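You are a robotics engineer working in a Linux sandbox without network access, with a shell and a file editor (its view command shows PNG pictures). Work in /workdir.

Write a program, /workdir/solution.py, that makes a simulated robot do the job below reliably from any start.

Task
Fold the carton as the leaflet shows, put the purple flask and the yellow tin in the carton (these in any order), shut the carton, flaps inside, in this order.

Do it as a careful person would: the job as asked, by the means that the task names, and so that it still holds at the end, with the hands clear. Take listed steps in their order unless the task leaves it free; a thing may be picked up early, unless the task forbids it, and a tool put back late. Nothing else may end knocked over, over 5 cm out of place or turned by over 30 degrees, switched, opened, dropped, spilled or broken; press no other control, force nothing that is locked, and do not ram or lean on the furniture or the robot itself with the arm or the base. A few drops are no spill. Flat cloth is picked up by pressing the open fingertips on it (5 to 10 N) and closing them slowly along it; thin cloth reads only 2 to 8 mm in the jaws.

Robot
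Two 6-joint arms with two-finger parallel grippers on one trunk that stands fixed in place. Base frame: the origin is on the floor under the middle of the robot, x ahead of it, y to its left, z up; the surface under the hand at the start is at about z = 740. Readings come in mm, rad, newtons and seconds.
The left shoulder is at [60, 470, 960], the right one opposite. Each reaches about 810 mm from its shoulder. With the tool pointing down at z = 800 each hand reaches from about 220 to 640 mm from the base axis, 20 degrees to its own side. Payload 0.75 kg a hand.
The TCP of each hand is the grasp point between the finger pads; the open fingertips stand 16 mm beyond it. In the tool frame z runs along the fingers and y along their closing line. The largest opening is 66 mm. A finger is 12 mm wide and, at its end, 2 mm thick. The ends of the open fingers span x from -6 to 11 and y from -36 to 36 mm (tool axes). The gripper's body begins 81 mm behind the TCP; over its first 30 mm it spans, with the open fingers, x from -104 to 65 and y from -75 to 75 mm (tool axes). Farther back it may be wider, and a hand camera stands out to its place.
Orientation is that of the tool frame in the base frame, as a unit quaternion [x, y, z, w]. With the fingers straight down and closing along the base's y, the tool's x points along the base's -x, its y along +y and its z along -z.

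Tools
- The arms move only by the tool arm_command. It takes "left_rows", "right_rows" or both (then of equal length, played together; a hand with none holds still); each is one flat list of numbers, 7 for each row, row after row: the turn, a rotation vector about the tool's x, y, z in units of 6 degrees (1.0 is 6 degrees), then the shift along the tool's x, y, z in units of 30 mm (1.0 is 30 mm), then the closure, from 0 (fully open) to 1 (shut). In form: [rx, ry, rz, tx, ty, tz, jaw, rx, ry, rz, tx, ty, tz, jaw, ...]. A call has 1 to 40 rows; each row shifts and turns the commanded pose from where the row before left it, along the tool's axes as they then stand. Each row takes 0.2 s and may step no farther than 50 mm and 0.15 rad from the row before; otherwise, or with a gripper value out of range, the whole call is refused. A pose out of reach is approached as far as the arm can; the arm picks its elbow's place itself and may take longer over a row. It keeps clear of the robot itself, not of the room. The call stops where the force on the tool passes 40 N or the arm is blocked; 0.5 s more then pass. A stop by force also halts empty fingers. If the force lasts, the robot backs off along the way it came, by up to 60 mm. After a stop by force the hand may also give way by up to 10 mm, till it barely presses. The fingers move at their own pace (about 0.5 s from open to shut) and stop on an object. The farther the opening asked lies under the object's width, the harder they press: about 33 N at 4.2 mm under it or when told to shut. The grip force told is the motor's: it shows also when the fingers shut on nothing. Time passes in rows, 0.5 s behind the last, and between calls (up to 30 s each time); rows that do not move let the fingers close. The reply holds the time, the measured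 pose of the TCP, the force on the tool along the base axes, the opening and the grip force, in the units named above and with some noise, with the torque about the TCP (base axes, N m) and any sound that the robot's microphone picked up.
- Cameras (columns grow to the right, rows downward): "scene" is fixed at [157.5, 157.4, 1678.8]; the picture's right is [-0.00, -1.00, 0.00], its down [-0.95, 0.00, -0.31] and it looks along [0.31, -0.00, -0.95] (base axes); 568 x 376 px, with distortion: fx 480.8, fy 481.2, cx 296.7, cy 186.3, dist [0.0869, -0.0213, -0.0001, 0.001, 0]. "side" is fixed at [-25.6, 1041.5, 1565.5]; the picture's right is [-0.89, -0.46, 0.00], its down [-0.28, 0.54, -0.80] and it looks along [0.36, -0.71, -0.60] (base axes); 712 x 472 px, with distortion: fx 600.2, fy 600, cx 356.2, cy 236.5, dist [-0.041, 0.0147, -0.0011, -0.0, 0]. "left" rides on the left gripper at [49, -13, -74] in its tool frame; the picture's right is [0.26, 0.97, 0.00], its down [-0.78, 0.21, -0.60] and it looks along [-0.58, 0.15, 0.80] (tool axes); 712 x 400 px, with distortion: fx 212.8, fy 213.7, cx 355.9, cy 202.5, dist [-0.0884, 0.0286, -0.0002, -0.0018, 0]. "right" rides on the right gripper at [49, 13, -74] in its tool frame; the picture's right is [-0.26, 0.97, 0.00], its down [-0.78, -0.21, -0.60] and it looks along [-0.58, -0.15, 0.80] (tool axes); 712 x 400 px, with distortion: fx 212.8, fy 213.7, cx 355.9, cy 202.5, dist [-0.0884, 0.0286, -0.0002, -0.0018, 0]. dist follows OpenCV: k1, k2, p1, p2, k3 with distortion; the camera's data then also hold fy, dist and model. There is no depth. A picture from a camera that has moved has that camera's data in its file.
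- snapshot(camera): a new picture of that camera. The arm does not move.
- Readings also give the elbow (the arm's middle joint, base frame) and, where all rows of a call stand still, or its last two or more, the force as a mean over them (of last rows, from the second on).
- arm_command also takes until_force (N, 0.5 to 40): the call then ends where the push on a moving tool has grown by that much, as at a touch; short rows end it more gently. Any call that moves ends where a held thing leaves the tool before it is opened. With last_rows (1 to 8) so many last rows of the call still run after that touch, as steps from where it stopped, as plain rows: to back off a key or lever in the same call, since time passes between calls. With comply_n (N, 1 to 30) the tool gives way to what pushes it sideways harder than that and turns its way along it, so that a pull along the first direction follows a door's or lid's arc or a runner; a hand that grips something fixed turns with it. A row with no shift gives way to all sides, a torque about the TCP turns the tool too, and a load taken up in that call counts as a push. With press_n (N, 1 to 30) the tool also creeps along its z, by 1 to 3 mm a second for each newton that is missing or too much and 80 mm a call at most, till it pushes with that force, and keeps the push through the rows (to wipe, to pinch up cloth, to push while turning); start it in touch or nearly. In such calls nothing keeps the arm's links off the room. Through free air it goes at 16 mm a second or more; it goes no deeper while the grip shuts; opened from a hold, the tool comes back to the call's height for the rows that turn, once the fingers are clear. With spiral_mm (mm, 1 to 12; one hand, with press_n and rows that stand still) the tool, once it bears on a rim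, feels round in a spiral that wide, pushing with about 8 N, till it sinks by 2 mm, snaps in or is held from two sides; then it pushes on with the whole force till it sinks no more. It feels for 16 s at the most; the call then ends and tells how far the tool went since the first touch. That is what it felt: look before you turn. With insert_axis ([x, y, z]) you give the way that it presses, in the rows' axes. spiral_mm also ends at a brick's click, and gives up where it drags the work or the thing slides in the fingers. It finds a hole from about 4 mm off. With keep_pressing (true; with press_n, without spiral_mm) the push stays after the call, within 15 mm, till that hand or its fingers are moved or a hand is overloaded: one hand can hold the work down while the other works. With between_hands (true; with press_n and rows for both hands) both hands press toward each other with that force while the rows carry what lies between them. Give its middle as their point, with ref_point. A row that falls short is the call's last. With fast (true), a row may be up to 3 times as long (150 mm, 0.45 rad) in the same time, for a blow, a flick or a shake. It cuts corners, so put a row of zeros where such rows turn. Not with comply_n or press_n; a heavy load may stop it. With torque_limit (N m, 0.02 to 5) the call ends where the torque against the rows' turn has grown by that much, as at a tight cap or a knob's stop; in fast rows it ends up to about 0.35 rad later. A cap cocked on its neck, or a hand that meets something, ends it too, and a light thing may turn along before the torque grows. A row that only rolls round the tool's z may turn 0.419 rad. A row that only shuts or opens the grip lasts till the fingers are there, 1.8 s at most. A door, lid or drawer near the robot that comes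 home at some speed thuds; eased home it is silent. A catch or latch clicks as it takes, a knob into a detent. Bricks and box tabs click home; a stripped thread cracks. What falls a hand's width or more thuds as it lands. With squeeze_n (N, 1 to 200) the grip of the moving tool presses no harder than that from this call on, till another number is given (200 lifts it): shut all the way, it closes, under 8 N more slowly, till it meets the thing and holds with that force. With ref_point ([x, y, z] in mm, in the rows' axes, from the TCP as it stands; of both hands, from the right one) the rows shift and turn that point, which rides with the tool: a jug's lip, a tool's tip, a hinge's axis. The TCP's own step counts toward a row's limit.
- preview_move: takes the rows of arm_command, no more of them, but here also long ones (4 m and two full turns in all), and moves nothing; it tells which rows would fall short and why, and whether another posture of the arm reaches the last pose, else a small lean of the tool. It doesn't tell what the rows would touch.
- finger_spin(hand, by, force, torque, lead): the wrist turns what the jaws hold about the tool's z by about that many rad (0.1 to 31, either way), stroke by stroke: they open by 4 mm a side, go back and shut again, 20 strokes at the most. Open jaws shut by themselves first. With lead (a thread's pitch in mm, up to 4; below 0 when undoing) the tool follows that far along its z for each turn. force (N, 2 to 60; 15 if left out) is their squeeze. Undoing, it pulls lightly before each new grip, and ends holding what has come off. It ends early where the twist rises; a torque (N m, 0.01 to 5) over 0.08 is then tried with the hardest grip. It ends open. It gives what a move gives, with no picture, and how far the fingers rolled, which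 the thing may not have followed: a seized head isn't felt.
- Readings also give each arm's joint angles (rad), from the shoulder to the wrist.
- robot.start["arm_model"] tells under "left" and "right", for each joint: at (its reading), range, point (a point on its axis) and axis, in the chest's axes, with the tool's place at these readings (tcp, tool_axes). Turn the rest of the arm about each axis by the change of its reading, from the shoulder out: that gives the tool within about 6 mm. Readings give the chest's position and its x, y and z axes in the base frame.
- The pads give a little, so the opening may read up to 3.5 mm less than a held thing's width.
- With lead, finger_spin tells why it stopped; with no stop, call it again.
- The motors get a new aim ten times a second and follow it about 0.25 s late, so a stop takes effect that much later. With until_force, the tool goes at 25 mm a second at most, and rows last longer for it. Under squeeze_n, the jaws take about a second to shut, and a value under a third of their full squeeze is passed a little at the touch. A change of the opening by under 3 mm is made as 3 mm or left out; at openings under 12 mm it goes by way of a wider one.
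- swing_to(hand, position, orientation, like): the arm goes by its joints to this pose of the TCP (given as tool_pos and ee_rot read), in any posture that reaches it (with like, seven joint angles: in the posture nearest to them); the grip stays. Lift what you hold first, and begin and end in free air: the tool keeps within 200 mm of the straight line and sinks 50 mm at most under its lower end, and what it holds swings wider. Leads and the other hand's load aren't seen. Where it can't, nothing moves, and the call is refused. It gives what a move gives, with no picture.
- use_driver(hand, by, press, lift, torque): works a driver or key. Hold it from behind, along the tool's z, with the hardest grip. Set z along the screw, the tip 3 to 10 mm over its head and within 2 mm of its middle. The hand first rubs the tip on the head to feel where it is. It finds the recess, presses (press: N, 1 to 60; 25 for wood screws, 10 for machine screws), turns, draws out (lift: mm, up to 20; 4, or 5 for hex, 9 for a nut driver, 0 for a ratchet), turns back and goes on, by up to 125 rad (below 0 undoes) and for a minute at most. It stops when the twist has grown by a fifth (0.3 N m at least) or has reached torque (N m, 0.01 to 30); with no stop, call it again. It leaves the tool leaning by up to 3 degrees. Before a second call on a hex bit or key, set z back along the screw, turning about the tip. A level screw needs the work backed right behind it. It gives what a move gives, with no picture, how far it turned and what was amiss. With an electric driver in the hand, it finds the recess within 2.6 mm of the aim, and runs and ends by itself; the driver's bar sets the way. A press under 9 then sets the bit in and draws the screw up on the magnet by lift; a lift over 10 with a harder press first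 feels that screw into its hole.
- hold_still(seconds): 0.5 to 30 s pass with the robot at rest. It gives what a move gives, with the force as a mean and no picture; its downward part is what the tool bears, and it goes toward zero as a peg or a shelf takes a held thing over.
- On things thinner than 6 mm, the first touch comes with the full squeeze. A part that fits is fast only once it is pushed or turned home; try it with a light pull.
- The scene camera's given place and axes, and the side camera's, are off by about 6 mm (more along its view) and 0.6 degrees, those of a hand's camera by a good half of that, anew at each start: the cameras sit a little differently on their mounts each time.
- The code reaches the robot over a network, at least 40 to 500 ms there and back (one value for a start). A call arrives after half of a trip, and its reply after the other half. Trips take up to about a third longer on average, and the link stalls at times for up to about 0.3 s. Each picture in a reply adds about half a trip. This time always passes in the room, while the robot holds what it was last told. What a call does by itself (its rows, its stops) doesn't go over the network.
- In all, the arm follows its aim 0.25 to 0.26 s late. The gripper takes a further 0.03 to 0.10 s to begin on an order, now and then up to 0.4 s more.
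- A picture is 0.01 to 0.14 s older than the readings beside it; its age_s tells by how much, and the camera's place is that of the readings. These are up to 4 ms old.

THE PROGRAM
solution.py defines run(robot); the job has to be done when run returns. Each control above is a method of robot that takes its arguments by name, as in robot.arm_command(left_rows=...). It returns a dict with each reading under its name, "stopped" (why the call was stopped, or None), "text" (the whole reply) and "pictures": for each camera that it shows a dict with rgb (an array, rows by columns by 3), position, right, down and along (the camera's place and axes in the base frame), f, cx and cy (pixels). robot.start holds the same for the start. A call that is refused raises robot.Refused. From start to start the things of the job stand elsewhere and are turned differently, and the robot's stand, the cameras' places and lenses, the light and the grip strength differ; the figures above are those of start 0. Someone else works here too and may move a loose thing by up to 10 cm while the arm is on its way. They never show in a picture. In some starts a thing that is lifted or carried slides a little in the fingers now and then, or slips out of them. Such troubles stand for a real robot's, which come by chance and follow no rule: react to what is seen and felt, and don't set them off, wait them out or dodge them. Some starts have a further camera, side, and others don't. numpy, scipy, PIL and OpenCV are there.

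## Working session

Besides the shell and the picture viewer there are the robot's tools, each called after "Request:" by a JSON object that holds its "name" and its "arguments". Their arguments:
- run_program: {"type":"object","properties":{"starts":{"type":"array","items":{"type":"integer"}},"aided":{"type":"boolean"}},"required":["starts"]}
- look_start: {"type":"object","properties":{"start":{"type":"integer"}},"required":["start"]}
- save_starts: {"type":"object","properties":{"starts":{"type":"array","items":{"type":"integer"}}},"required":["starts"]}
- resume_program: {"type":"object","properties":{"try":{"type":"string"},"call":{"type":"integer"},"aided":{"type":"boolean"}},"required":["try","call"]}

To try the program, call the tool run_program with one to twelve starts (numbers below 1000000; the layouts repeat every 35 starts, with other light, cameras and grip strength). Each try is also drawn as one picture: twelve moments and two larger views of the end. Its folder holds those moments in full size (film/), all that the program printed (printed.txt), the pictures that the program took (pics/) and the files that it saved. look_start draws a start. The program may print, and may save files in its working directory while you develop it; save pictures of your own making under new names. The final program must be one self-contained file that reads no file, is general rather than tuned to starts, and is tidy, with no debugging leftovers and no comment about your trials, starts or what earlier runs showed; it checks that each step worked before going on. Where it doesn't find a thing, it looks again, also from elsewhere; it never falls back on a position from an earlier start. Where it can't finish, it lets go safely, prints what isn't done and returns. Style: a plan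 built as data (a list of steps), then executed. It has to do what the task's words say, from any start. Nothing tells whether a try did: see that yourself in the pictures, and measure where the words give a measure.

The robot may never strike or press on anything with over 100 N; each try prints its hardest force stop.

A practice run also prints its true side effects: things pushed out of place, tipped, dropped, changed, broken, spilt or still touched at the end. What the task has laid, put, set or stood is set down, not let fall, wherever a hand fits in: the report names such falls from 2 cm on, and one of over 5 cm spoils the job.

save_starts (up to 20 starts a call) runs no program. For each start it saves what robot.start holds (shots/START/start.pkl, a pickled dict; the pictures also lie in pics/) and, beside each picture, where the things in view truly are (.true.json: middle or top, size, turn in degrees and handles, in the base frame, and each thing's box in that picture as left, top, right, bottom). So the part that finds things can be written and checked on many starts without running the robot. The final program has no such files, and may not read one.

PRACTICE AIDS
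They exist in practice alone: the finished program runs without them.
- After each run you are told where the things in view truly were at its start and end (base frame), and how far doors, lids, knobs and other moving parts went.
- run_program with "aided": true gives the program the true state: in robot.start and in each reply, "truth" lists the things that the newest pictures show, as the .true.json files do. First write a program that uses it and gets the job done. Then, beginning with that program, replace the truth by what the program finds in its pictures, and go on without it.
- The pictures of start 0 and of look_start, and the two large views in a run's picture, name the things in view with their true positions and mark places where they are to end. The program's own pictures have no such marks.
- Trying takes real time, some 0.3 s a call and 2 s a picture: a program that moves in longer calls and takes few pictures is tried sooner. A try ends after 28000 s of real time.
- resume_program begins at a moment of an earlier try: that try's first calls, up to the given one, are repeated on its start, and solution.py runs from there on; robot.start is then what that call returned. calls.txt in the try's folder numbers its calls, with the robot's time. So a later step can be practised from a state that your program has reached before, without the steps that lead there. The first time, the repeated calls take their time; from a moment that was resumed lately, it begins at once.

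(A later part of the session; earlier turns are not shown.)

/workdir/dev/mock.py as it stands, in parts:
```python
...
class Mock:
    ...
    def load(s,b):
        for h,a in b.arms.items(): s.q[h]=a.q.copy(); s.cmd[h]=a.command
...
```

```bash
cd /workdir/dev; cat kin.py cam.py model.py arm.py
```

```text
import math
import numpy as np
import cv2
from scipy.spatial.transform import Rotation as Rot

def unit(v):
    v = np.asarray(v, float)
    return v / np.linalg.norm(v)

def turn(axis, angle):
    return cv2.Rodrigues(unit(axis) * angle)[0]

def rotvec(R):
    return Rot.from_matrix(R).as_rotvec()

JOINTS = [0, 1, 3, 4, 5, 6]

class Chain:
    def __init__(self, model, chest):
        self.at = np.array(model['at'])[JOINTS]
        self.range = np.array(model['range'])[JOINTS]
        self.point = np.array(model['point'])[JOINTS] + chest
        self.axis = np.array([unit(model['axis'][j]) for j in JOINTS])
        self.tcp = np.array(model['tcp']) + chest
        u, _, vt = np.linalg.svd(np.array(model['tool_axes']).T)
        self.R0 = u @ vt

    def forward(self, q, full=False):
        R, t = np.eye(3), np.zeros(3)
        points, axes = [], []
        for j in range(6):
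            points.append(R @ self.point[j] + t)
            axes.append(R @ self.axis[j])
            T = cv2.Rodrigues(self.axis[j] * (q[j] - self.at[j]))[0]
            t = t + R @ (self.point[j] - T @ self.point[j])
            R = R @ T
        p, R = R @ self.tcp + t, R @ self.R0
        if not full:
            return p, R
        points, axes = np.array(points), np.array(axes)
        return p, R, np.vstack([np.cross(axes, p - points).T, axes.T]), points

    def inverse(self, p, R, q):
        q = np.array(q, float)
        w = np.array([1, 1, 1, 200, 200, 200.])
        for _ in range(60):
            p1, R1, J, _ = self.forward(q, True)
            e = np.r_[p - p1, cv2.Rodrigues(R @ R1.T)[0].ravel()] * w
            if np.linalg.norm(e) < 0.02:
                break
            J = J * w[:, None]
            dq = np.linalg.solve(J.T @ J + 20 * np.eye(6), J.T @ e)
            q = np.clip(q + dq / max(1, np.abs(dq).max() / 0.3), *self.range.T)
        return q, np.linalg.norm(e)
class Camera:
    """A pinhole camera with radial distortion; R's rows are right, down, along."""
    def __init__(self, pic):
        self.rgb = np.asarray(pic['rgb'])
        self.p = np.array(pic['position'], float)
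        u, _, vt = np.linalg.svd(np.array([pic['right'], pic['down'], pic['along']], float))
        self.R = u @ vt
        self.K = np.array([[pic['f'], 0, pic['cx']], [0, pic.get('fy', pic['f']), pic['cy']], [0, 0, 1.]])
        self.dist = np.array(pic.get('dist', np.zeros(5)), float)

    def project(self, P):
        c = (np.asarray(P, float) - self.p) @ self.R.T
        z = np.maximum(c[..., 2], 1e-3)
        x, y = np.clip(c[..., 0] / z, -4, 4), np.clip(c[..., 1] / z, -4, 4)
        k1, k2, p1, p2, k3 = self.dist
        r2 = x * x + y * y
        s = np.minimum(r2, 4.5)
        g = 1 + s * (k1 + s * (k2 + s * k3))
        u = x * g + 2 * p1 * x * y + p2 * (r2 + 2 * x * x)
        v = y * g + p1 * (r2 + 2 * y * y) + 2 * p2 * x * y
        return np.stack([u * self.K[0, 0] + self.K[0, 2], v * self.K[1, 1] + self.K[1, 2]], -1)

    def rays(self, uv):
        n = cv2.undistortPointsIter(np.asarray(uv, float).reshape(-1, 1, 2), self.K, self.dist, None, None,
                                    (cv2.TERM_CRITERIA_COUNT, 30, 0)).reshape(-1, 2)
        return np.c_[n, np.ones(len(n))] @ self.R

    def on_level(self, uv, z):
        d = self.rays(uv)
        return self.p + d * ((z - self.p[2]) / d[:, 2:])
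THICK = 2.8
TABLE = 740.0

def mirrored(half):
    return half + [(-x, y) for x, y in reversed(half)]

def blank():
    """name: (parent, a point of the crease, the way the panel extends from it, outline)"""
    panels = {
        'base': (None, (0, 0), (0, 1), mirrored([(81.5, -74), (81.5, 74)])),
        'front': ('base', (0, -74), (0, -1), mirrored([(81.5, -112), (81.5, -74)])),
        'top': ('front', (0, -112), (0, -1), mirrored([(79, -119), (79, -112)])),
        'inner': ('top', (0, -119), (0, -1), mirrored([(28, -154), (29, -157.5), (61, -157.5), (62, -154), (76, -154), (78.5, -119)])),
        'back': ('base', (0, 74), (0, 1), mirrored([(81.5, 74), (81.5, 112)])),
        'lid': ('back', (0, 112), (0, 1), mirrored([(77, 112), (77, 250)])),
        'flap': ('lid', (0, 250), (0, 1), mirrored([(73, 250), (61, 280)])),
    }
    for s, tag in ((1, '+'), (-1, '-')):
        def side(points):
            return [(s * x, y) for x, y in points][::s]
        panels['side' + tag] = ('base', (s * 81.5, 0), (s, 0), side([(81.5, -71), (119.5, -71), (119.5, 71), (81.5, 71)]))
        panels['fear' + tag] = ('side' + tag, (0, -71), (0, -1), side([(84.5, -118.5), (107.5, -118.5), (118, -99), (118, -71), (84.5, -71)]))
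        panels['bear' + tag] = ('side' + tag, (0, 71), (0, 1), side([(84.5, 71), (118, 71), (118, 98), (107.5, 117), (84.5, 117)]))
        panels['wing' + tag] = ('lid', (s * 77, 0), (s, 0), side([(77, 119), (85, 122.5), (92, 129), (99, 139), (106.5, 153), (106.5, 231), (77, 244)]))
    return panels

PANELS = blank()

def panel_frames(angles):
    """Each panel's (R, t), which takes points of the flat blank to the carton's frame."""
    frames = {}
    for name, (parent, point, way, _) in PANELS.items():
        if parent is None:
            frames[name] = (np.eye(3), np.zeros(3))
            continue
        R, t = frames[parent]
        T = turn([way[1], -way[0], 0], math.radians(angles.get(name, 0.0)))
        pivot = np.array([*point, THICK / 2])
        frames[name] = (R @ T, t + R @ (pivot - T @ pivot))
    return frames
HANDS = ('left', 'right')
X, Y, Z = np.eye(3)
STIFF = np.array([150, 265, 240, 55, 90, 15.])
SAG = np.array([0, 2.4, 1.5, 5, 2, 0]) / 1000
BAND = np.array([3, 8, 4, 3, 4.6, 3.8]) / 1000
BAND_LOAD = np.array([0, 1.2, 1, 0, 0, 0]) / 1000
FLEX = np.radians([0, -.025, .06, .1, .05, 0])
OPENING = 66.0


class Trouble(Exception):
    """A step did not go as it should."""


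def sin(deg):
    return np.sin(np.radians(deg))


def cos(deg):
    return np.cos(np.radians(deg))


def rot(axis, deg):
    return turn(axis, math.radians(deg))


def attitude(toward, tilt, camera):
    """The tool leans by tilt from straight down, its fingers toward one way, its camera on another side."""
    z = unit(toward) * sin(tilt) - Z * cos(tilt)
    x = unit(camera - z * np.dot(camera, z))
    return np.column_stack([x, np.cross(z, x), z])


def weight(chain, q):
    """The torques (N m) that the arm's own weight puts on its joints."""
    _, R, J, points = chain.forward(q, True)
    shoulder, elbow, wrist = points[[1, 2, 4]]
    places = np.array([shoulder, shoulder + .74 * (elbow - shoulder), elbow + .35 * (wrist - elbow),
                       elbow + .84 * (wrist - elbow), wrist + R[:, 2] * 47, wrist + R[:, 2] * 95 - R[:, 0] * 12])
    masses = np.array([0, .8, .79, .32, .41, .75])[:, None]
    moment = np.cumsum((masses * places)[::-1], 0)[::-1] - np.cumsum(masses[::-1], 0)[::-1] * points
    return -9.81e-3 * (J[3] * moment[:, 1] - J[4] * moment[:, 0])


class Arm:
    """Turns wishes for a point of the tool (place, force) into rows, allowing for sag, friction and give."""

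    def __init__(self, name, chain):
        self.name, self.chain = name, chain
        self.side = 1 if name == 'left' else -1
        self.offset, self.way, self.wrench, self.load = np.zeros((4, 6))
        self.tip = np.array([2.5, 0, 16])
        self.gap = OPENING
        self.rows = []

    def pose(self, q=None):
        q = self.q if q is None else q
        return self.chain.forward(q + self.offset + FLEX * weight(self.chain, q))

    def where(self):
        p, R = self.pose()
        return p + R @ self.tip

    def wish(self):
        p, R = self.pose(self.aim)
        return p + R @ self.tip

    def solve(self, p, R, q):
        q, miss = self.chain.inverse(p, R, q + self.offset)
        q = q - self.offset
        return q - FLEX * weight(self.chain, q), miss

    def posture(self, p, R):
        way = p - 200 * R[:, 2] - self.chain.point[1]
        waist = -self.side * math.atan2(way[1], way[0])
        found = [self.solve(p, R, np.array([waist, .5, 1.5, a, .9, b])) for a in (-.8, .8) for b in (-1.5, 1.5)]
        found = [q for q, miss in found if miss < 1 and q[4] > 0]
        if not found:
            raise Trouble(f'the {self.name} hand cannot reach {p.round()}')
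        return min(found, key=lambda q: abs(q[3]) + .3 * abs(q[5]))

    def row(self, q, gap, wrench):
        self.way = np.clip(self.way + (q - self.aim) / .0007, -1, 1)
        self.aim, self.gap, self.wrench = q, gap, wrench
        _, R, J, _ = self.chain.forward(q, True)
        g = weight(self.chain, q)
        self.load = J.T @ np.r_[wrench[:3] / 1000, wrench[3:] + np.cross(R @ self.tip, wrench[:3]) / 1000]
        p1, R1 = self.chain.forward(q - SAG * g + (BAND + BAND_LOAD * np.abs(g)) * self.way + self.load / STIFF)
        p0, R0 = self.command
        spin, shift = rotvec(R0.T @ R1), p1 - p0
        n = int(max(np.linalg.norm(spin) / .145, np.linalg.norm(shift) / 48)) + 1
        for k in range(n):
            Rk = R0 @ Rot.from_rotvec(spin * k / n).as_matrix()
            self.rows.append([*np.degrees(spin) / 6 / n, *Rk.T @ shift / 30 / n, np.clip(1 - gap / OPENING, 0, 1)])
        self.command = p1, R1

    def to(self, P=None, R=None, tip=None, gap=None, force=None, twist=0.0, step=20, rows=1):
        """Queues a straight move of the tool's point tip to P, the force on the work changing evenly."""
        p0, R0 = self.pose(self.aim)
        tip0, gap0, wrench0 = self.tip, self.gap, self.wrench
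        gap = gap0 if gap is None else gap
        if tip is None:
            tip = tip0 * [1, (gap + 1e-6) / (gap0 + 1e-6), 1]
        else:
            tip0 = np.array(tip, float) * [1, (gap0 + 1e-6) / (gap + 1e-6), 1]
        P0 = p0 + R0 @ tip0
        P, R = P0 if P is None else P, R0 if R is None else R
        wrench = wrench0 if force is None else np.r_[force, 0, 0, twist]
        spin = rotvec(R0.T @ R)
        n = math.ceil(max(rows, np.linalg.norm(P - P0) / step, np.linalg.norm(spin) / .08,
                          np.linalg.norm(wrench - wrench0) / 4) - 1e-6)
        for s in np.arange(1, n + 1) / n:
            Rk = R0 @ Rot.from_rotvec(spin * s).as_matrix()
            self.tip = tip0 + (tip - tip0) * s
            q, miss = self.solve(P0 + (P - P0) * s - Rk @ self.tip, Rk, self.aim)
            if miss > 1:
                raise Trouble(f'the {self.name} hand cannot reach {P.round()}')
            self.row(q, gap0 + (gap - gap0) * s, wrench0 + (wrench - wrench0) * s)

    def swing(self, P, R, tip, gap):
        """Queues a move through free air along which the joints turn evenly."""
        self.tip = np.array(tip, float)
        q0, q1 = self.aim, self.posture(P - R @ self.tip, R)
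        n = math.ceil(max(1, np.abs((q1 - q0) / [.06, .06, .08, .12, .12, .12]).max()))
        for s in np.arange(1, n + 1) / n:
            self.row(q0 + (q1 - q0) * s, gap, np.zeros(6))

    def wait(self, rows):
        self.rows += [[0] * 6 + [np.clip(1 - self.gap / OPENING, 0, 1)]] * rows

    def felt(self):
        """The force that the tool's point puts on the work, from how far the joints have given way."""
        _, R, J, _ = self.chain.forward(self.q, True)
        J = (J[:3] + np.cross(J[3:].T, R @ self.tip).T) / 1000
        doubt = np.array([.3, .7, .5, .15, .2, .1])
        return np.linalg.lstsq(J.T / doubt[:, None], (STIFF * (self.aim - self.q) + self.load) / doubt, rcond=None)[0]


class Rig:
    """Both arms and the link to the robot."""

    def __init__(self, robot, start):
        self.robot = robot
        chest = np.array(start['chest position'])
        self.arms = {h: Arm(h, Chain(start['arm_model'][h], chest)) for h in HANDS}
        self.read(start)

    def read(self, reply):
        for h, arm in self.arms.items():
            arm.q = np.array(reply[h + '_joint angles'])[JOINTS]
            arm.opening = reply[h + '_opening']

    def anchor(self, arm, rise=0.0):
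        """Makes the robot's commanded pose a known one, close to where the hand is."""
        p, R = arm.chain.forward(arm.q)
        arm.aim, _ = arm.chain.inverse(p + rise * Z, R, arm.q)
        arm.command, arm.rows = arm.chain.forward(arm.aim), []
        arm.way, arm.wrench, arm.load = np.zeros((3, 6))
        self.read(self.robot.swing_to(hand=arm.name, position=arm.command[0].tolist(),
                                      orientation=Rot.from_matrix(arm.command[1]).as_quat().tolist(),
                                      like=np.insert(arm.aim, 2, 0).tolist()))

    def align(self):
        n = max(len(arm.rows) for arm in self.arms.values())
        for arm in self.arms.values():
            arm.wait(n - len(arm.rows))
        return n

    def play(self, **options):
        moving = [arm for arm in self.arms.values() if arm.rows]
        n = self.align()
        rows = {arm.name: arm.rows for arm in moving}
        for arm in self.arms.values():
            arm.rows = []
        for first in range(0, n, 40):
            reply = self.robot.arm_command(
                **{h + '_rows': np.ravel(rows[h][first:first + 40]).tolist() for h in rows}, **options)
            self.read(reply)
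            if reply['stopped'] or 'out of reach' in reply['text']:
                raise Trouble(f"a move was cut short: {reply['stopped'] or 'out of reach'}")

    def pause(self, seconds):
        self.read(self.robot.hold_still(seconds=seconds))
```

```bash
cd /workdir/dev; cat steps.py devkit.py t1.py s1.py mock.py b.sh
```

```text
FINGERTIP = 16.0
HALF = THICK / 2


class Frame:
    """A place and heading on the table."""

    def __init__(self, x, y, yaw):
        self.x, self.y, self.yaw = x, y, yaw
        self.origin, self.R = np.array([x, y, TABLE]), rot(Z, yaw + 1e-9)

    def __call__(self, *P):
        return self.origin + self.R @ np.array(P[0] if len(P) == 1 else P, float)

    def local(self, P):
        return (P - self.origin) @ self.R


def fingertip(R, way, gap=OPENING):
    """The inner edge of the end of that finger which lies toward way, in the tool's frame."""
    return np.array([2.5, np.sign(R[:, 1] @ way) * gap / 2, FINGERTIP])


class Job:
    def __init__(self, rig):
        self.rig = rig
        self.left, self.right = rig.arms['left'], rig.arms['right']
        self.holder = None

    def other(self, arm):
        return self.right if arm is self.left else self.left

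    def rise(self, arm, height=110):
        P = arm.wish()
        arm.to(force=[0, 0, 0])
        arm.to(np.r_[P[:2], max(P[2], TABLE + height)], step=15)

    def park(self, *arms):
        """Takes hands up and to their own side of the carton."""
        for arm in arms:
            self.rise(arm)
        for arm in arms:
            P = np.array([self.frame.x - 20, self.frame.y + arm.side * 210, TABLE + 150])
            arm.swing(P, attitude(-arm.side * Y, 10, arm.side * Y - X), [2.5, 0, FINGERTIP], OPENING)
            if arm is self.holder:
                self.holder = None

    def hold(self, arm, spot, press=20, tilt=38):
        """Presses both fingertips on the carton, coming from the arm's own side."""
        f = self.frame
        R = f.R @ attitude(-arm.side * Y, tilt, arm.side * Y)
        arm.swing(f(*spot, 110), R, [8, 0, FINGERTIP], OPENING)
        arm.to(f(*spot, 15))
        arm.to(f(*spot, THICK), step=4)
        arm.to(force=-press * Z)
        self.holder, self.press = arm, press

    def slide(self, arm, spot, target):
        """Slides the carton to target under the fingertips that hold it."""
        f = self.frame
        R = f.R.T @ arm.pose(arm.aim)[1]
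        arm.to(force=-12 * Z)
        way = target(*spot, 0) - f(*spot, 0)
        arm.to(force=-12 * Z + 4 * way / max(np.linalg.norm(way), 5), twist=.35 * np.clip((target.yaw - f.yaw) / 3, -1, 1))
        arm.to(target(*spot, THICK), target.R @ R, step=6, rows=abs(target.yaw - f.yaw) / 2)
        arm.wait(2)
        arm.to(force=-self.press * Z)

    def brace(self, force, at):
        """Has the holding hand take up a force that the other puts on the carton."""
        arm = self.holder
        level = np.array(force) * [.8, .8, 0]
        self.rig.align()
        arm.to(force=-self.press * Z - level, twist=float(np.clip(-np.cross(at - arm.wish(), level)[2] / 1000, -.45, .45)))

    def edge_attitude(self, out, camera):
        return self.frame.R @ attitude(-out, 6, camera)

    def approach_edge(self, arm, hinge, out, width, camera):
        f, R = self.frame, self.edge_attitude(out, camera)
        arm.swing(f(hinge + out * (width + 6) + 100 * Z), R, fingertip(R, f.R @ out), OPENING)
        arm.to(f(hinge + out * (width + 6) + 20 * Z))

    def prise(self, arm, hinge, out, width, push=13):
        """Pushes a fingertip against the edge of a flat panel and lifts it by friction. Gives the angle reached."""
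        f = self.frame
        out_w = f.R @ out

        def edge(angle):
            return f(hinge + out * (width * cos(angle) + HALF * sin(angle)) + Z * (HALF + width * sin(angle) - HALF * cos(angle)))
        arm.to(f(hinge + out * (width + 4)), step=5)
        arm.to(force=-5 * Z)
        arm.to(edge(0), force=-5 * Z - 4 * out_w, step=2)
        self.brace(-push * out_w, edge(0))
        arm.to(force=-5 * Z - push * out_w, rows=3)
        arm.wait(2)
        for angle in range(0, 45, 4):
            along, across = out_w * cos(angle) + Z * sin(angle), Z * cos(angle) - out_w * sin(angle)
            arm.to(edge(angle), force=-push * along + min(angle / 4, 3) * across)
        arm.wait(8)
        self.rig.play()
        P = f.local(arm.where()) - hinge
        show(self, 'prised', arm, self.holder)
        reached = math.degrees(math.asin(np.clip(P[2] / width, -1, 1)))
        slipped = abs(math.hypot(P @ out, P[2]) - width) > 8
        self.brace([0, 0, 0], edge(0))
        arm.to(force=[0, 0, 0], rows=3)
        arm.to(f(hinge + out * (width + 5) + Z * 14), step=5)
        arm.to(f(hinge + out * (width + 5) + Z * 2), step=5)
        self.rig.play()
        return 0 if slipped else reached

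    def sweep_path(self, hinge, out, width, start, curl=0.0):
        """Where the fingertip is at each angle of a panel whose edge it met at the angle start."""
        f = self.frame
        below = min(max(width * sin(start) - 2, 0), 14)

        def place(angle):
            centre = hinge + Z * HALF + curl * (out * (cos(angle / 2) - 1) + Z * sin(angle / 2))
            along, across = out * cos(angle) + Z * sin(angle), Z * cos(angle) - out * sin(angle)
            if angle < 80:
                return f(centre + along * width - across * HALF - below * (Z + out * .17))
            return f(centre + along * (width - below) - across * HALF)
        return place

    def sweep(self, arm, place, out, start, end, last=5.0):
        """Carries a panel from one angle to another, the force across it growing to last."""
        out_w = self.frame.R @ out
        for angle in np.linspace(start, end, int(abs(end - start) / 7) + 2):
            along, across = out_w * cos(angle) + Z * sin(angle), Z * cos(angle) - out_w * sin(angle)
            share = (angle - min(start, end)) / abs(end - start)
            grip = np.interp(angle, [10, 40, 75], [8, 5, 0]) if end > start else 0
            arm.to(place(angle), force=-grip * along + last * share * across, step=5)

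    def fold_up(self, arm, name, hinge, out, width, camera, peak, last, curl=0.0):
        self.approach_edge(arm, hinge, out, width, camera)
        self.rig.play()
        self.look(arm)
        reached = self.prise(arm, hinge, out, width)
        self.look(arm)
        show(self, f'released {reached:.0f}', arm)
        if reached < 20:
            raise Trouble(f'the finger slipped off the {name}')
        start = .45 * reached
        place = self.sweep_path(hinge, out, width, start, curl)
        self.sweep(arm, place, out, start, peak, last)
        self.rig.play()
        show(self, 'peak', arm, self.holder)
        self.rig.pause(6)
        show(self, 'held', arm)
        self.sweep(arm, place, out, peak, .55 * peak, 0)
        arm.to(arm.wish() + self.frame.R @ out * 8)
        self.rise(arm, 70)
        self.rig.play()
        show(self, 'done', arm)

    def fold_side(self, s, arm, station):
        holder = self.other(arm)
        spot = (-10 * s, 42 * holder.side)
        self.hold(holder, spot)
        self.slide(holder, spot, station)
        self.rig.play()
        self.look(holder)
        show(self, 'slid', holder)
        self.fold_up(arm, 'side', np.array([81.5 * s, 32 * arm.side, 0]), s * X, 38, holder.side * Y, 146, 10)

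    def fold_ear(self, s, t, side=82, peak=155):
        arm = self.left if t > 0 else self.right
        f = self.frame
        R = f.R @ attitude(-t * Y, 18, -t * Y)
        pivot = np.array([s * (81.5 + 34 * cos(side)), t * 71, 22])

        def place(angle):
            along, across = t * Y * cos(angle) - s * X * sin(angle), -t * Y * sin(angle) - s * X * cos(angle)
            return pivot + along * (34 - .105 * angle) - across * 7.4 + s * X * 2.5
        arm.swing(f(place(0) + s * X * 6 + 70 * Z), R, fingertip(R, -s * f.R[:, 0], 26), 26)
        arm.to(f(place(0) + s * X * 6), step=12)
        self.rig.play()
        self.look(arm)
        f = self.frame
        for angle in np.linspace(0, peak, 16):
            P = place(angle)
            arm.to(f(P), gap=26 if angle < 115 else 3 * round((81.5 + 38 * cos(side) + .5 - s * P[0]) / 3))
            if angle in (0, ) : arm.wait(1)
        self.rig.play()
        show(self, 'ear peak %.1f' % arm.opening, arm)
        self.rig.pause(6)
        show(self, 'held', arm)
        P = place(85) + np.array([-3 * s, 3 * t, 0])
        for angle in np.linspace(peak, 100, 5)[1:]:
            arm.to(f(place(angle)), gap=34)
        arm.to(f(P))
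        self.rise(arm, 80)
        self.rig.play()
        show(self, 'done', arm)
import pickle, glob
SHORT = {'right side': 'side+', 'left side': 'side-', 'right front ear': 'fear+', 'left front ear': 'fear-', 'right back ear': 'bear+', 'left back ear': 'bear-', 'front wall': 'front', 'wall top': 'top', 'inner wall': 'inner', 'back wall': 'back', 'lid': 'lid', 'right lid wing': 'wing+', 'left lid wing': 'wing-', 'lid flap': 'flap'}
class Spy:
    """counts calls, keeps the truth and a log"""
    def __init__(s, robot):
        s.robot, s.n, s.log, s.truth, s.Refused, s.start, s.rig, s.peak = robot, 0, [], {}, robot.Refused, robot.start, None, 0
        s.note(robot.start)
    def note(s, r):
        for t in r.get('truth') or []: s.truth[SHORT.get(t['name'][7:], t['name'])] = dict(t, n=s.n)
    def __getattr__(s, name):
        def call(**kw):
            r = getattr(s.robot, name)(**kw); s.n += 1; s.note(r)
            s.log.append(dict(n=s.n, call=name, kw=kw, r=r, q={h: a.q for h, a in s.rig.arms.items()} if s.rig else None, gap={h: a.opening for h, a in s.rig.arms.items()} if s.rig else None))
            if 'left_wrist_force' in r: s.clock = r['clock']; s.peak = max(s.peak, *[np.linalg.norm(r[h + '_wrist_force']) for h in HANDS])
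            for l in r.get('text', '').split('\n') if name != 'snapshot' else []:
                if l and not l.startswith(('left_', 'right_', 'chest', 'clock')) and 'joints allow' not in l: print('   !', s.n, l[:160])
            return r
        return call
    def state(s):
        t = s.truth['carton']
        return "C%.0f,%.0f,%.0f y%.0f t%.0f " % (*t['centre'], t['yaw'], t['tilt']) + ' '.join(f"{k}={s.truth[k]['now']:.0f}{'' if s.truth[k]['n'] == s.n else '?'}" for k in SHORT.values() if k in s.truth and abs(s.truth[k]['now']) > 1.5 and (abs(s.truth[k]['now'] - s.truth.get('_' + k, 0)) > 1.5))
    def mark(s):
        for k in SHORT.values():
            if k in s.truth and abs(s.truth[k]['now'] - s.truth.get('_' + k, 0)) > 1.5: s.truth['_' + k] = s.truth[k]['now']
def fmt(v): return '(' + ' '.join('%.1f' % x for x in v) + ')'
def show(job, tag, *arms):
    s = job.rig.robot; t = s.truth['carton']; o, C = np.r_[t['centre'][:2], 740], rot(Z, t['yaw'])
    print(s.n, tag, *[f"{a.name[0]}{fmt(C.T @ (a.where() - o))} e{fmt(C.T @ (a.where() - a.wish()))} F{fmt(C.T @ a.felt())}" for a in arms], s.state(), 'pk%.0f' % s.peak); s.mark(); s.peak = 0
def keep(job):
    s = job.rig.robot
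    pickle.dump(dict(n=s.n, truth=s.truth, arms={h: {k: v for k, v in a.__dict__.items() if k != 'chain'} for h, a in job.rig.arms.items()}, job=job.dump()), open(f'state{s.n}.pkl', 'wb'))
def restore(job, run, n):
    st = pickle.load(open(glob.glob(f'/workdir/runs/{run:03d}_*')[0] + f'/state{n}.pkl', 'rb')); s = job.rig.robot
    s.n, s.truth = st['n'], st['truth']
    for h, a in job.rig.arms.items(): a.__dict__.update(st['arms'][h])
    job.undump(st['job'])
    if type(s.robot).__name__ == 'Mock': s.robot.load(job.rig)
def look(self, arm=None):
    s = self.rig.robot
    if s.truth['carton']['n'] != s.n: s.snapshot(camera='scene')
    t = s.truth['carton']; self.frame = Frame(*t['centre'][:2], t['yaw'])
Job.look = look
Job.dump = lambda self: dict(holder=self.holder and self.holder.name, press=getattr(self, 'press', 20))
def undump(self, d): self.holder = self.rig.arms.get(d['holder']); self.press = d['press']
Job.undump = undump
def run(robot):
    s = Spy(robot); rig = s.rig = Rig(s, pickle.load(open('/workdir/shots/4/start.pkl', 'rb'))); job = Job(rig)
    if type(robot).__name__ == 'Mock':
        robot.rig = rig; slide = job.slide
        def slid(arm, spot, T): slide(arm, spot, T); [t.update(centre=[T.x, T.y, 741], yaw=T.yaw) for t in robot.truth if t['name'] == 'carton']
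        job.slide = slid
    try:
        if RESUME: restore(job, *RESUME)
        else:
            rig.read(robot.start); RES = pickle.load(open('/workdir/tmp/res.pkl', 'rb'))
            for h, a in rig.arms.items(): a.offset = RES[4, h][0][:6]; rig.anchor(a)
            job.look(); job.park(job.left, job.right); rig.play()
        s.snapshot(camera='scene'); job.look()
        script(job, rig, s, job.left, job.right)
    finally:
        pickle.dump(s.log, open('log.pkl', 'wb'))
RESUME = None
def script(job, rig, s, L, R):
    job.fold_side(1, R, Frame(330, -35, 0)); job.park(L, R); rig.play(); s.snapshot(camera='scene'); keep(job)
    job.fold_side(-1, R, Frame(366, -20, 0)); job.park(L, R); rig.play(); s.snapshot(camera='scene'); keep(job)
    job.hold(L, (0, 25)); rig.play(); job.look()
    job.fold_ear(1, -1); keep(job); job.fold_ear(-1, -1); job.park(L, R); rig.play(); s.snapshot(camera='scene'); keep(job)
"""contact-free stand-in for the robot: catches crashes and reach problems before a real try"""
import sys,pickle,glob,json,os,runpy,numpy as np
from scipy.spatial.transform import Rotation as Rot
exec(open('/workdir/dev/kin.py').read())
class Mock:
    rig=None
    class Refused(Exception): pass
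    def __init__(s,st):
        s.start=pickle.load(open(f'/workdir/shots/{st}/start.pkl','rb'))
        s.truth=json.load(open(f'/workdir/shots/{st}/pics/000_scene.true.json'))
        if isinstance(s.truth,dict): s.truth=s.truth['things']
        s.start['truth']=s.truth; s.start.setdefault('text','')
        s.ch={h:Chain(s.start['arm_model'][h],np.array([0,0,960.])) for h in('left','right')}
        s.q={h:np.array(s.start[h+'_joint angles'])[JOINTS] for h in s.ch}; s.cmd={h:s.ch[h].forward(s.q[h]) for h in s.ch}; s.t=0; s.jaw={h:0 for h in s.ch}
    def load(s,b):
        for h,a in b.arms.items(): s.q[h]=a.q.copy(); s.cmd[h]=a.command
    def reply(s):
        r={k:v for k,v in s.start.items() if k not in('pictures','arm_model')}; r.update(text='',stopped=None,clock=s.t,pictures={})
        for h in s.ch:
            p,R=s.ch[h].forward(s.q[h]); r[h+'_joint angles']=np.insert(getattr(s.rig.arms[h],'aim',s.q[h]) if s.rig else s.q[h],2,0).tolist(); r[h+'_tool_pos']=p.tolist(); r[h+'_ee_rot']=Rot.from_matrix(R).as_quat().tolist(); r[h+'_opening']=66*(1-s.jaw[h])
        return r
    def swing_to(s,hand,position,orientation,like=None):
        s.cmd[hand]=(np.array(position),Rot.from_quat(orientation).as_matrix()); s.q[hand],e=s.ch[hand].inverse(*s.cmd[hand],np.array(like)[JOINTS] if like else s.q[hand]); s.t+=3; return s.reply()
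    def arm_command(s,left_rows=None,right_rows=None,**kw):
        for h,rows in(('left',left_rows),('right',right_rows)):
            if rows is None: continue
            rows=np.reshape(rows,(-1,7)); assert len(rows)<=40; n=len(rows)
            for r in rows:
                p,R=s.cmd[h]; assert np.linalg.norm(r[:3])*np.radians(6)<=.15 and np.linalg.norm(r[3:6])*30<=50 and 0<=r[6]<=1,(h,r)
                s.cmd[h]=(p+R@r[3:6]*30,R@Rot.from_rotvec(np.radians(6)*r[:3]).as_matrix()); q,e=s.ch[h].inverse(*s.cmd[h],s.q[h]); s.jaw[h]=r[6]
                if e>1: print('MOCK: out of reach',h,q.round(2))
                if np.abs(q-s.q[h]).max()>.3: print('MOCK: joint jump',h,(q-s.q[h]).round(2),q.round(2))
                s.q[h]=q
        s.t+=.2*n+.8; return s.reply()
    def hold_still(s,seconds): s.t+=seconds; return s.reply()
    def snapshot(s,camera): return dict(pictures={camera:s.start['pictures'].get(camera)},truth=s.truth)
if __name__=='__main__':
    os.makedirs('/workdir/tmp/mock',exist_ok=True); os.chdir('/workdir/tmp/mock')
    m=Mock(int(sys.argv[1])); runpy.run_path('/workdir/solution.py')['run'](m); print('mock time',m.t)
#!/bin/bash
# build an experiment and run it on the mock
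cd /workdir/dev; cat kin.py model.py arm.py devkit.py steps.py t1.py $1 > ../solution.py; python3 mock.py ${2:-4} 2>&1 | grep -E "MOCK|mock|Error|Trouble|line " | tail -8
```

```bash
cd /workdir; cat runs/016_start4/calls.txt | head -30; cat runs/016_start4/printed.txt; cat dev/arm0.py; cat dev/e5.py
```

```text
1 0.8 s swing_to
2 1.7 s swing_to
3 4.6 s arm_command
4 4.7 s snapshot
5 12.8 s arm_command
6 18.9 s arm_command
7 26.6 s arm_command
8 29.4 s arm_command
5 slid l(-11.2 41.3 3.7) e(-4.6 3.0 0.9) F(5.0 -10.4 -27.3) C328,-31,741 y2 t0  pk15
7 prised r(119.1 -32.7 7.7) e(-13.1 -10.7 -19.1) F(-5.5 2.9 2.2) l(13.4 39.5 3.7) e(9.1 12.6 0.9) F(14.0 -14.2 -30.2) C312,-19,742 y-8 t0 side+=13 pk23
8 released 0 r(148.0 -17.8 -1.3) e(-1.0 -1.2 -3.3) F(-0.6 -0.9 3.1) C310,-19,741 y-9 t0  pk21
Traceback (most recent call last):
  File "solution.py", line 531, in run
    script(job, rig, s, job.left, job.right)
    ~~~~~~^^^^^^^^^^^^^^^^^^^^^^^^^^^^^^^^^^
  File "solution.py", line 536, in script
    job.fold_side(1, R, Frame(330, -35, 0)); job.park(L, R); rig.play(); s.snapshot(camera='scene'); keep(job)
    ~~~~~~~~~~~~~^^^^^^^^^^^^^^^^^^^^^^^^^^
  File "solution.py", line 479, in fold_side
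    self.fold_up(arm, 'side', np.array([81.5 * s, 32 * arm.side, 0]), s * X, 38, holder.side * Y, 146, 10)
    ~~~~~~~~~~~~^^^^^^^^^^^^^^^^^^^^^^^^^^^^^^^^^^^^^^^^^^^^^^^^^^^^^^^^^^^^^^^^^^^^^^^^^^^^^^^^^^^^^^^^^^
  File "solution.py", line 457, in fold_up
    raise Trouble(f'the finger slipped off the {name}')
<run_path>.Trouble: the finger slipped off the side
import pickle
LOG = []
HANDS = ('left', 'right')
STIFF = np.array([150, 265, 240, 55, 90, 15.])
SAG = np.array([0, 2.4, 1.5, 5, 2, 0]) / 1000
BAND = np.array([3, 8, 4, 3, 4.6, 3.8]) / 1000
BAND_LOAD = np.array([0, 1.2, 1, 0, 0, 0]) / 1000
FLEX = np.radians([0, -.025, .06, .1, .05, 0])
X, Y, Z = np.eye(3)
def rot(axis, deg): return turn(axis, math.radians(deg))
def pointing(azim, tilt, roll=0.0):
    return rot(Z, azim) @ rot(Y, -tilt) @ np.diag([-1., 1, -1]) @ rot(Z, roll)

def weight(ch, q):
    p, R, J, pts = ch.forward(q, True)
    sh, el, wr = pts[1], pts[2], pts[4]
    ms = [(1, .8, sh + .74 * (el - sh)), (2, .79, el + .35 * (wr - el)), (3, .32, el + .84 * (wr - el)), (4, .41, wr + R[:, 2] * 47), (5, .75, wr + R[:, 2] * 95 - R[:, 0] * 12)]
    g = np.zeros(6)
    for j in range(6):
        m = sum(m * (c - pts[j]) for k, m, c in ms if k >= j)
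        g[j] = -9.81e-3 * (J[3, j] * m[1] - J[4, j] * m[0])
    return g

class Arm:
    def __init__(self, name, chain):
        self.name, self.chain = name, chain
        self.offset = np.zeros(6); self.way = np.zeros(6); self.jaw = 0.; self.force = np.zeros(3); self.tip = np.zeros(3)
    def pose(self, q=None):
        q = self.q if q is None else q
        return self.chain.forward(q + self.offset + FLEX * weight(self.chain, q))
    def solve(self, p, R, q):
        qt, miss = self.chain.inverse(p, R, q + self.offset)
        g = weight(self.chain, qt - self.offset)
        return qt - self.offset - FLEX * g, g, miss

class Bot:
    def __init__(self, robot, state=None):
        self.robot = robot; self.n = 0
        d0 = pickle.load(open('/workdir/shots/0/start.pkl', 'rb'))
        self.arm = {h: Arm(h, Chain(d0['arm_model'][h], np.array([0, 0, 960.]))) for h in HANDS}
        self.truth = robot.start.get('truth')
        if state:
            self.n = state['n']
            for h in HANDS: self.arm[h].__dict__.update(state[h])
        else:
            self.take(robot.start)
    def keep(self):
        pickle.dump(dict(n=self.n, **{h: {k: v for k, v in self.arm[h].__dict__.items() if k != 'chain'} for h in HANDS}), open(f'state{self.n}.pkl', 'wb'))
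    def take(self, r):
        self.r = r; self.truth = r.get('truth') or self.truth
        for h, a in self.arm.items():
            a.q = np.array(r[h + '_joint angles'])[JOINTS]
        for l in r['text'].split('\n') if self.n else []:
            if l and not l.startswith(('left_', 'right_', 'chest', 'clock')) and 'joints allow' not in l: print('   !', l[:200])
    def swing(self, h, p, R):
        a = self.arm[h]
        q, g, miss = a.solve(p, R, a.q); assert miss < 1, (h, miss, q)
        a.command = a.chain.forward(q); a.aim = q; a.goal = (p, R); a.way = np.sign(q - a.q); a.force = np.zeros(3)
        self.n += 1
        self.take(self.robot.swing_to(hand=h, position=a.command[0].tolist(), orientation=Rot.from_matrix(a.command[1]).as_quat().tolist(), like=np.insert(q, 2, 0).tolist()))
    def path(self, h, P, R=None, tip=None, jaw=None, force=None, step=20, astep=.08, rest=0):
        """rows that carry the tool point tip to P"""
        a = self.arm[h]; p0, R0 = a.goal
        R = R0 if R is None else R; a.tip = tip = a.tip if tip is None else np.array(tip, float)
        jaw = a.jaw if jaw is None else jaw; force = a.force if force is None else np.array(force, float)
        P0 = p0 + R0 @ tip; w = rotvec(R0.T @ R)
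        n = int(max(1, np.ceil(np.linalg.norm(P - P0) / step), np.ceil(np.linalg.norm(w) / astep), np.ceil(np.linalg.norm(force - a.force) / 3)))
        rows = []
        for k in range(1, n + 1):
            Rk = R0 @ Rot.from_rotvec(w * k / n).as_matrix(); pk = P0 + (P - P0) * k / n - Rk @ tip
            q, g, miss = a.solve(pk, Rk, a.aim); assert miss < 1, (h, 'unreachable', pk, q)
            a.way = np.clip(a.way + (q - a.aim) / .0007, -1, 1); a.aim = q
            F = (a.force + (force - a.force) * k / n)
            J = a.chain.forward(q, True)[2]
            a.load = J.T @ np.r_[F / 1000, np.cross(Rk @ tip, F) / 1000]
            a.qc = q - SAG * g + (BAND + BAND_LOAD * np.abs(g)) * a.way + a.load / STIFF
            pc, Rc = a.chain.forward(a.qc); p1, R1 = a.command
            rows.append([*np.degrees(rotvec(R1.T @ Rc)) / 6, *(R1.T @ (pc - p1) / 30), a.jaw + (jaw - a.jaw) * k / n])
            a.command = (pc, Rc)
        a.goal = (pk, Rk); a.jaw = jaw; a.force = force
        return rows + [[0] * 6 + [jaw]] * rest
    def play(self, rows, **kw):
        n = max(len(v) for v in rows.values())
        rows = {h: v + [[0] * 6 + [v[-1][6]]] * (n - len(v)) for h, v in rows.items()}
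        for i in range(0, n, 40):
            self.n += 1
            self.take(self.robot.arm_command(**{h + '_rows': [float(x) for r in v[i:i + 40] for x in r] for h, v in rows.items()}, **kw))
            LOG.append(dict(kind='move', n=self.n, arms={h: {k: v for k, v in a.__dict__.items() if k != 'chain'} for h, a in self.arm.items()}, r=self.r))
            if self.r['stopped']: raise RuntimeError('STOPPED ' + self.r['stopped'])
        self.keep()
    def felt(self, h):
        a = self.arm[h]; p, R, J, _ = a.chain.forward(a.q, True)
        Jt = (J[:3] + np.cross(J[3:].T, R @ a.tip).T) / 1000
        tau = STIFF * (a.aim - a.q) + a.load; s = np.array([.3, .7, .5, .15, .2, .1])
        return np.linalg.lstsq(Jt.T / s[:, None], tau / s, rcond=None)[0]
    def snap(self, cam):
        r = self.robot.snapshot(camera=cam); self.n += 1
        pic = r['pictures'][cam]; self.truth = r.get('truth') or self.truth
        LOG.append(dict(kind='pic', n=self.n, cam=cam, pic=pic, truth=r.get('truth'), r={k: v for k, v in self.r.items() if k != 'pictures'}))
        self.keep()
        return pic
    def frame(self):
        t = [t for t in self.truth if t['name'] == 'carton']
        if t: self.o, self.C = np.r_[t[0]['centre'][:2], 740.], rot(Z, t[0]['yaw'])
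        return self.o, self.C
    def show(self, h, tag=''):
        a = self.arm[h]; p, R = a.pose(); o, C = self.o, self.C
        f = lambda v: '(' + ' '.join('%.1f' % x for x in v) + ')'
        print(self.n, h[0], tag, 'aim', f(C.T @ (a.goal[0] + a.goal[1] @ a.tip - o)), 'err', f(C.T @ (p + R @ a.tip - a.goal[0] - a.goal[1] @ a.tip)), 'F', f(C.T @ self.felt(h)), angles(self.truth))
def save():
    pickle.dump(LOG, open('log.pkl', 'wb'))
SHORT = {'right side': 's+', 'left side': 's-', 'right front ear': 'fe+', 'left front ear': 'fe-', 'right back ear': 'be+', 'left back ear': 'be-', 'front wall': 'fr', 'wall top': 'top', 'inner wall': 'in', 'back wall': 'bk', 'lid': 'lid', 'right lid wing': 'w+', 'left lid wing': 'w-', 'lid flap': 'fl'}
def angles(truth):
    out = []
    for t in sorted(truth or [], key=lambda t: t['name']):
        if t['name'] == 'carton': out.insert(0, "C%.0f,%.0f,%.0f y%.0f t%.0f" % (*t['centre'], t['yaw'], t['tilt']))
        elif t['name'].startswith('carton') and 'now' in t and abs(t['now']) > 1.5: out.append(f"{SHORT[t['name'][7:]]}={t['now']:.1f}")
    return ' '.join(out)
def resumed(robot, run, n):
    import glob
    b = Bot(robot, pickle.load(open(glob.glob(f'/workdir/runs/{run:03d}_*')[0] + f'/state{n}.pkl', 'rb')))
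    b.r = {}
    if type(robot).__name__ == 'Mock': robot.load(b)
    return b
def now(b, tag):
    return [t['now'] for t in b.truth if SHORT.get(t['name'][7:]) == tag][0]
def run(robot):
    b = Bot(robot); o, C = b.frame()
    RES = pickle.load(open('/workdir/tmp/res.pkl', 'rb'))
    for h in HANDS: b.arm[h].offset = RES[4, h][0][:6]
    W = lambda *P: b.o + b.C @ np.array(P, float)
    try:
        RL = C @ pointing(-90, 40); tl = [8, 0, 16]
        RR = C @ rot(Y, 6) @ pointing(90, 0, 180); y = -45
        tr = [-3, 33 * np.sign((C.T @ RR)[0, 1]), 16]
        b.swing('left', W(0, 150, 170), RL); b.swing('right', W(70, -80, 150), RR)
        b.play({'left': b.path('left', W(-10, 40, 20), tip=tl, jaw=0), 'right': b.path('right', W(126, y, 20), tip=tr)})
        b.snap('scene')
        b.play({'left': b.path('left', W(-10, 40, 2.8), step=4) + b.path('left', W(-10, 40, 2.8), force=[0, 0, -25]),
                'right': b.path('right', W(124, y, 0), step=4) + b.path('right', W(124, y, 0), force=[0, 0, -5])})
        b.frame(); b.show('left'); b.show('right')
        def arc(th, r=38, pre=13, below=1.4, tan=0):
            c, s = np.cos(np.radians(th)), np.sin(np.radians(th)); b.frame()
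            return b.path('right', W(81.5 + r * c + 1.4 * s, y, 1.4 + r * s - below), force=C @ (pre * np.array([-c, 0, -s]) + tan * np.array([-s, 0, c])), step=3)
        b.play({'right': b.path('right', W(119.5, y, 0), force=C @ [-5, 0, -5], step=2) + arc(0, tan=-5), 'left': b.path('left', W(-10, 40, 2.8), force=C @ [6, 0, -25])}); b.show('right')
        for th in (5, 10, 15, 20, 25, 30, 37, 45):
            b.play({'right': arc(th, tan=min(th * .3, 4))}); b.show('right', th)
        b.snap('right'); b.show('left')
        b.play({'right': b.path('right', W(128, y, 15), force=[0, 0, 0], step=3), 'left': b.path('left', W(-10, 40, 2.8), force=C @ [0, 0, -25])}); b.show('right', 'free')
        b.take(robot.hold_still(seconds=3)); b.show('right', 'later')
    finally:
        save()
```

```bash
cd /workdir; cat > tmp/chk.py <<'E'
import pickle,numpy as np
from scipy.spatial.transform import Rotation as Rot
np.set_printoptions(precision=1,suppress=True,linewidth=200)
L=pickle.load(open('runs/016_start4/log.pkl','rb'))
cmd={}
for e in L:
    kw,r=e['kw'],e['r']
    if e['call']=='swing_to':
        cmd[kw['hand']]=(np.array(kw['position']),Rot.from_quat(kw['orientation']).as_matrix())
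    if e['call']=='arm_command':
        for h in('left','right'):
            for row in np.reshape(kw.get(h+'_rows',[]),(-1,7)):
                p,R=cmd[h]; cmd[h]=(p+R@row[3:6]*30,R@Rot.from_rotvec(np.radians(6)*row[:3]).as_matrix())
    if 'left_tool_pos' in r:
        for h in cmd:
            p,R=cmd[h]
            print(e['n'],e['call'],h,'cmd',p,'read-cmd',np.array(r[h+'_tool_pos'])-p,'rot',np.degrees(Rot.from_matrix(Rot.from_quat(r[h+'_ee_rot']).as_matrix()@R.T).as_rotvec()),'F',r[h+'_wrist_force'])
        print('   ',[l for l in r['text'].split('\n') if not l.startswith(('left_','right_','chest','clock'))])
E
python3 tmp/chk.py
```

```text
1 swing_to left cmd [ 336.3  112.9 1036.3] read-cmd [-0.2 -0.5 -1.3] rot [ 0.1  0.1 -0. ] F [-2.1, 2.2, 2.0]
    []
2 swing_to left cmd [ 336.3  112.9 1036.3] read-cmd [-0.2 -0.5 -1.6] rot [ 0.1  0.1 -0. ] F [-1.3, 2.2, 2.2]
2 swing_to right cmd [ 357.4 -216.5 1058. ] read-cmd [ 0.2  0.1 -1.3] rot [-0.2 -0.  -0. ] F [0.6, 0.9, 2.5]
    []
3 arm_command left cmd [327.9 176.3 919. ] read-cmd [ -3.3   1.4 -14.3] rot [ 1.7  1.6 -0.2] F [9.7, -10.9, -2.2]
3 arm_command right cmd [ 326.8 -246.5  920.4] read-cmd [ -0.8  -1.3 -10.5] rot [-1.4  1.5  0. ] F [10.6, 7.0, -0.9]
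    ["left joints allow a turn about the tool's z of: [2.967, -3.142]", "right joints allow a turn about the tool's z of: [3.316, -2.618]"]
5 arm_command left cmd [311.   23.5 753.4] read-cmd [-0.5 -6.3  5.8] rot [-0.9 -0.3 -0.4] F [4.9, -7.5, 7.6]
5 arm_command right cmd [ 326.8 -246.5  920.4] read-cmd [ -1.4  -2.4 -10.7] rot [-1.3  1.6 -0.1] F [7.1, 3.9, -2.9]
    ["left joints allow a turn about the tool's z of: [1.222, -4.887]"]
6 arm_command left cmd [311.   23.5 753.4] read-cmd [-0.6 -6.   5.8] rot [-0.8 -0.2 -0.2] F [3.4, -4.8, 8.3]
6 arm_command right cmd [423.  -59.4 786.5] read-cmd [-0.1 -2.2 -2.8] rot [-0.4  0.1  0.2] F [3.4, 3.1, 4.6]
    ["right joints allow a turn about the tool's z of: [0.698, -5.236]"]
7 arm_command left cmd [335.4  29.3 758.6] read-cmd [-9.7 -4.   0.8] rot [-0.3  0.7 -1.4] F [-7.3, 1.1, 9.8]
7 arm_command right cmd [387.3 -50.8 802.3] read-cmd [  8.  -19.4 -29.3] rot [-3.1  1.4 -1.5] F [19.6, 8.9, -7.9]
    ["left joints allow a turn about the tool's z of: [1.222, -4.887]", "right joints allow a turn about the tool's z of: [0.698, -5.236]"]
8 arm_command left cmd [311.   23.5 753.4] read-cmd [12.3  1.8  5.7] rot [-0.5 -0.3  2.1] F [4.8, 0.3, 8.3]
8 arm_command right cmd [426.7 -61.6 769.1] read-cmd [-3.8 -2.1 -6.4] rot [-0.6  0.7  0.3] F [-14.9, -15.0, 3.5]
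    ["left joints allow a turn about the tool's z of: [1.222, -4.887]", "right joints allow a turn about the tool's z of: [0.698, -5.236]"]
```

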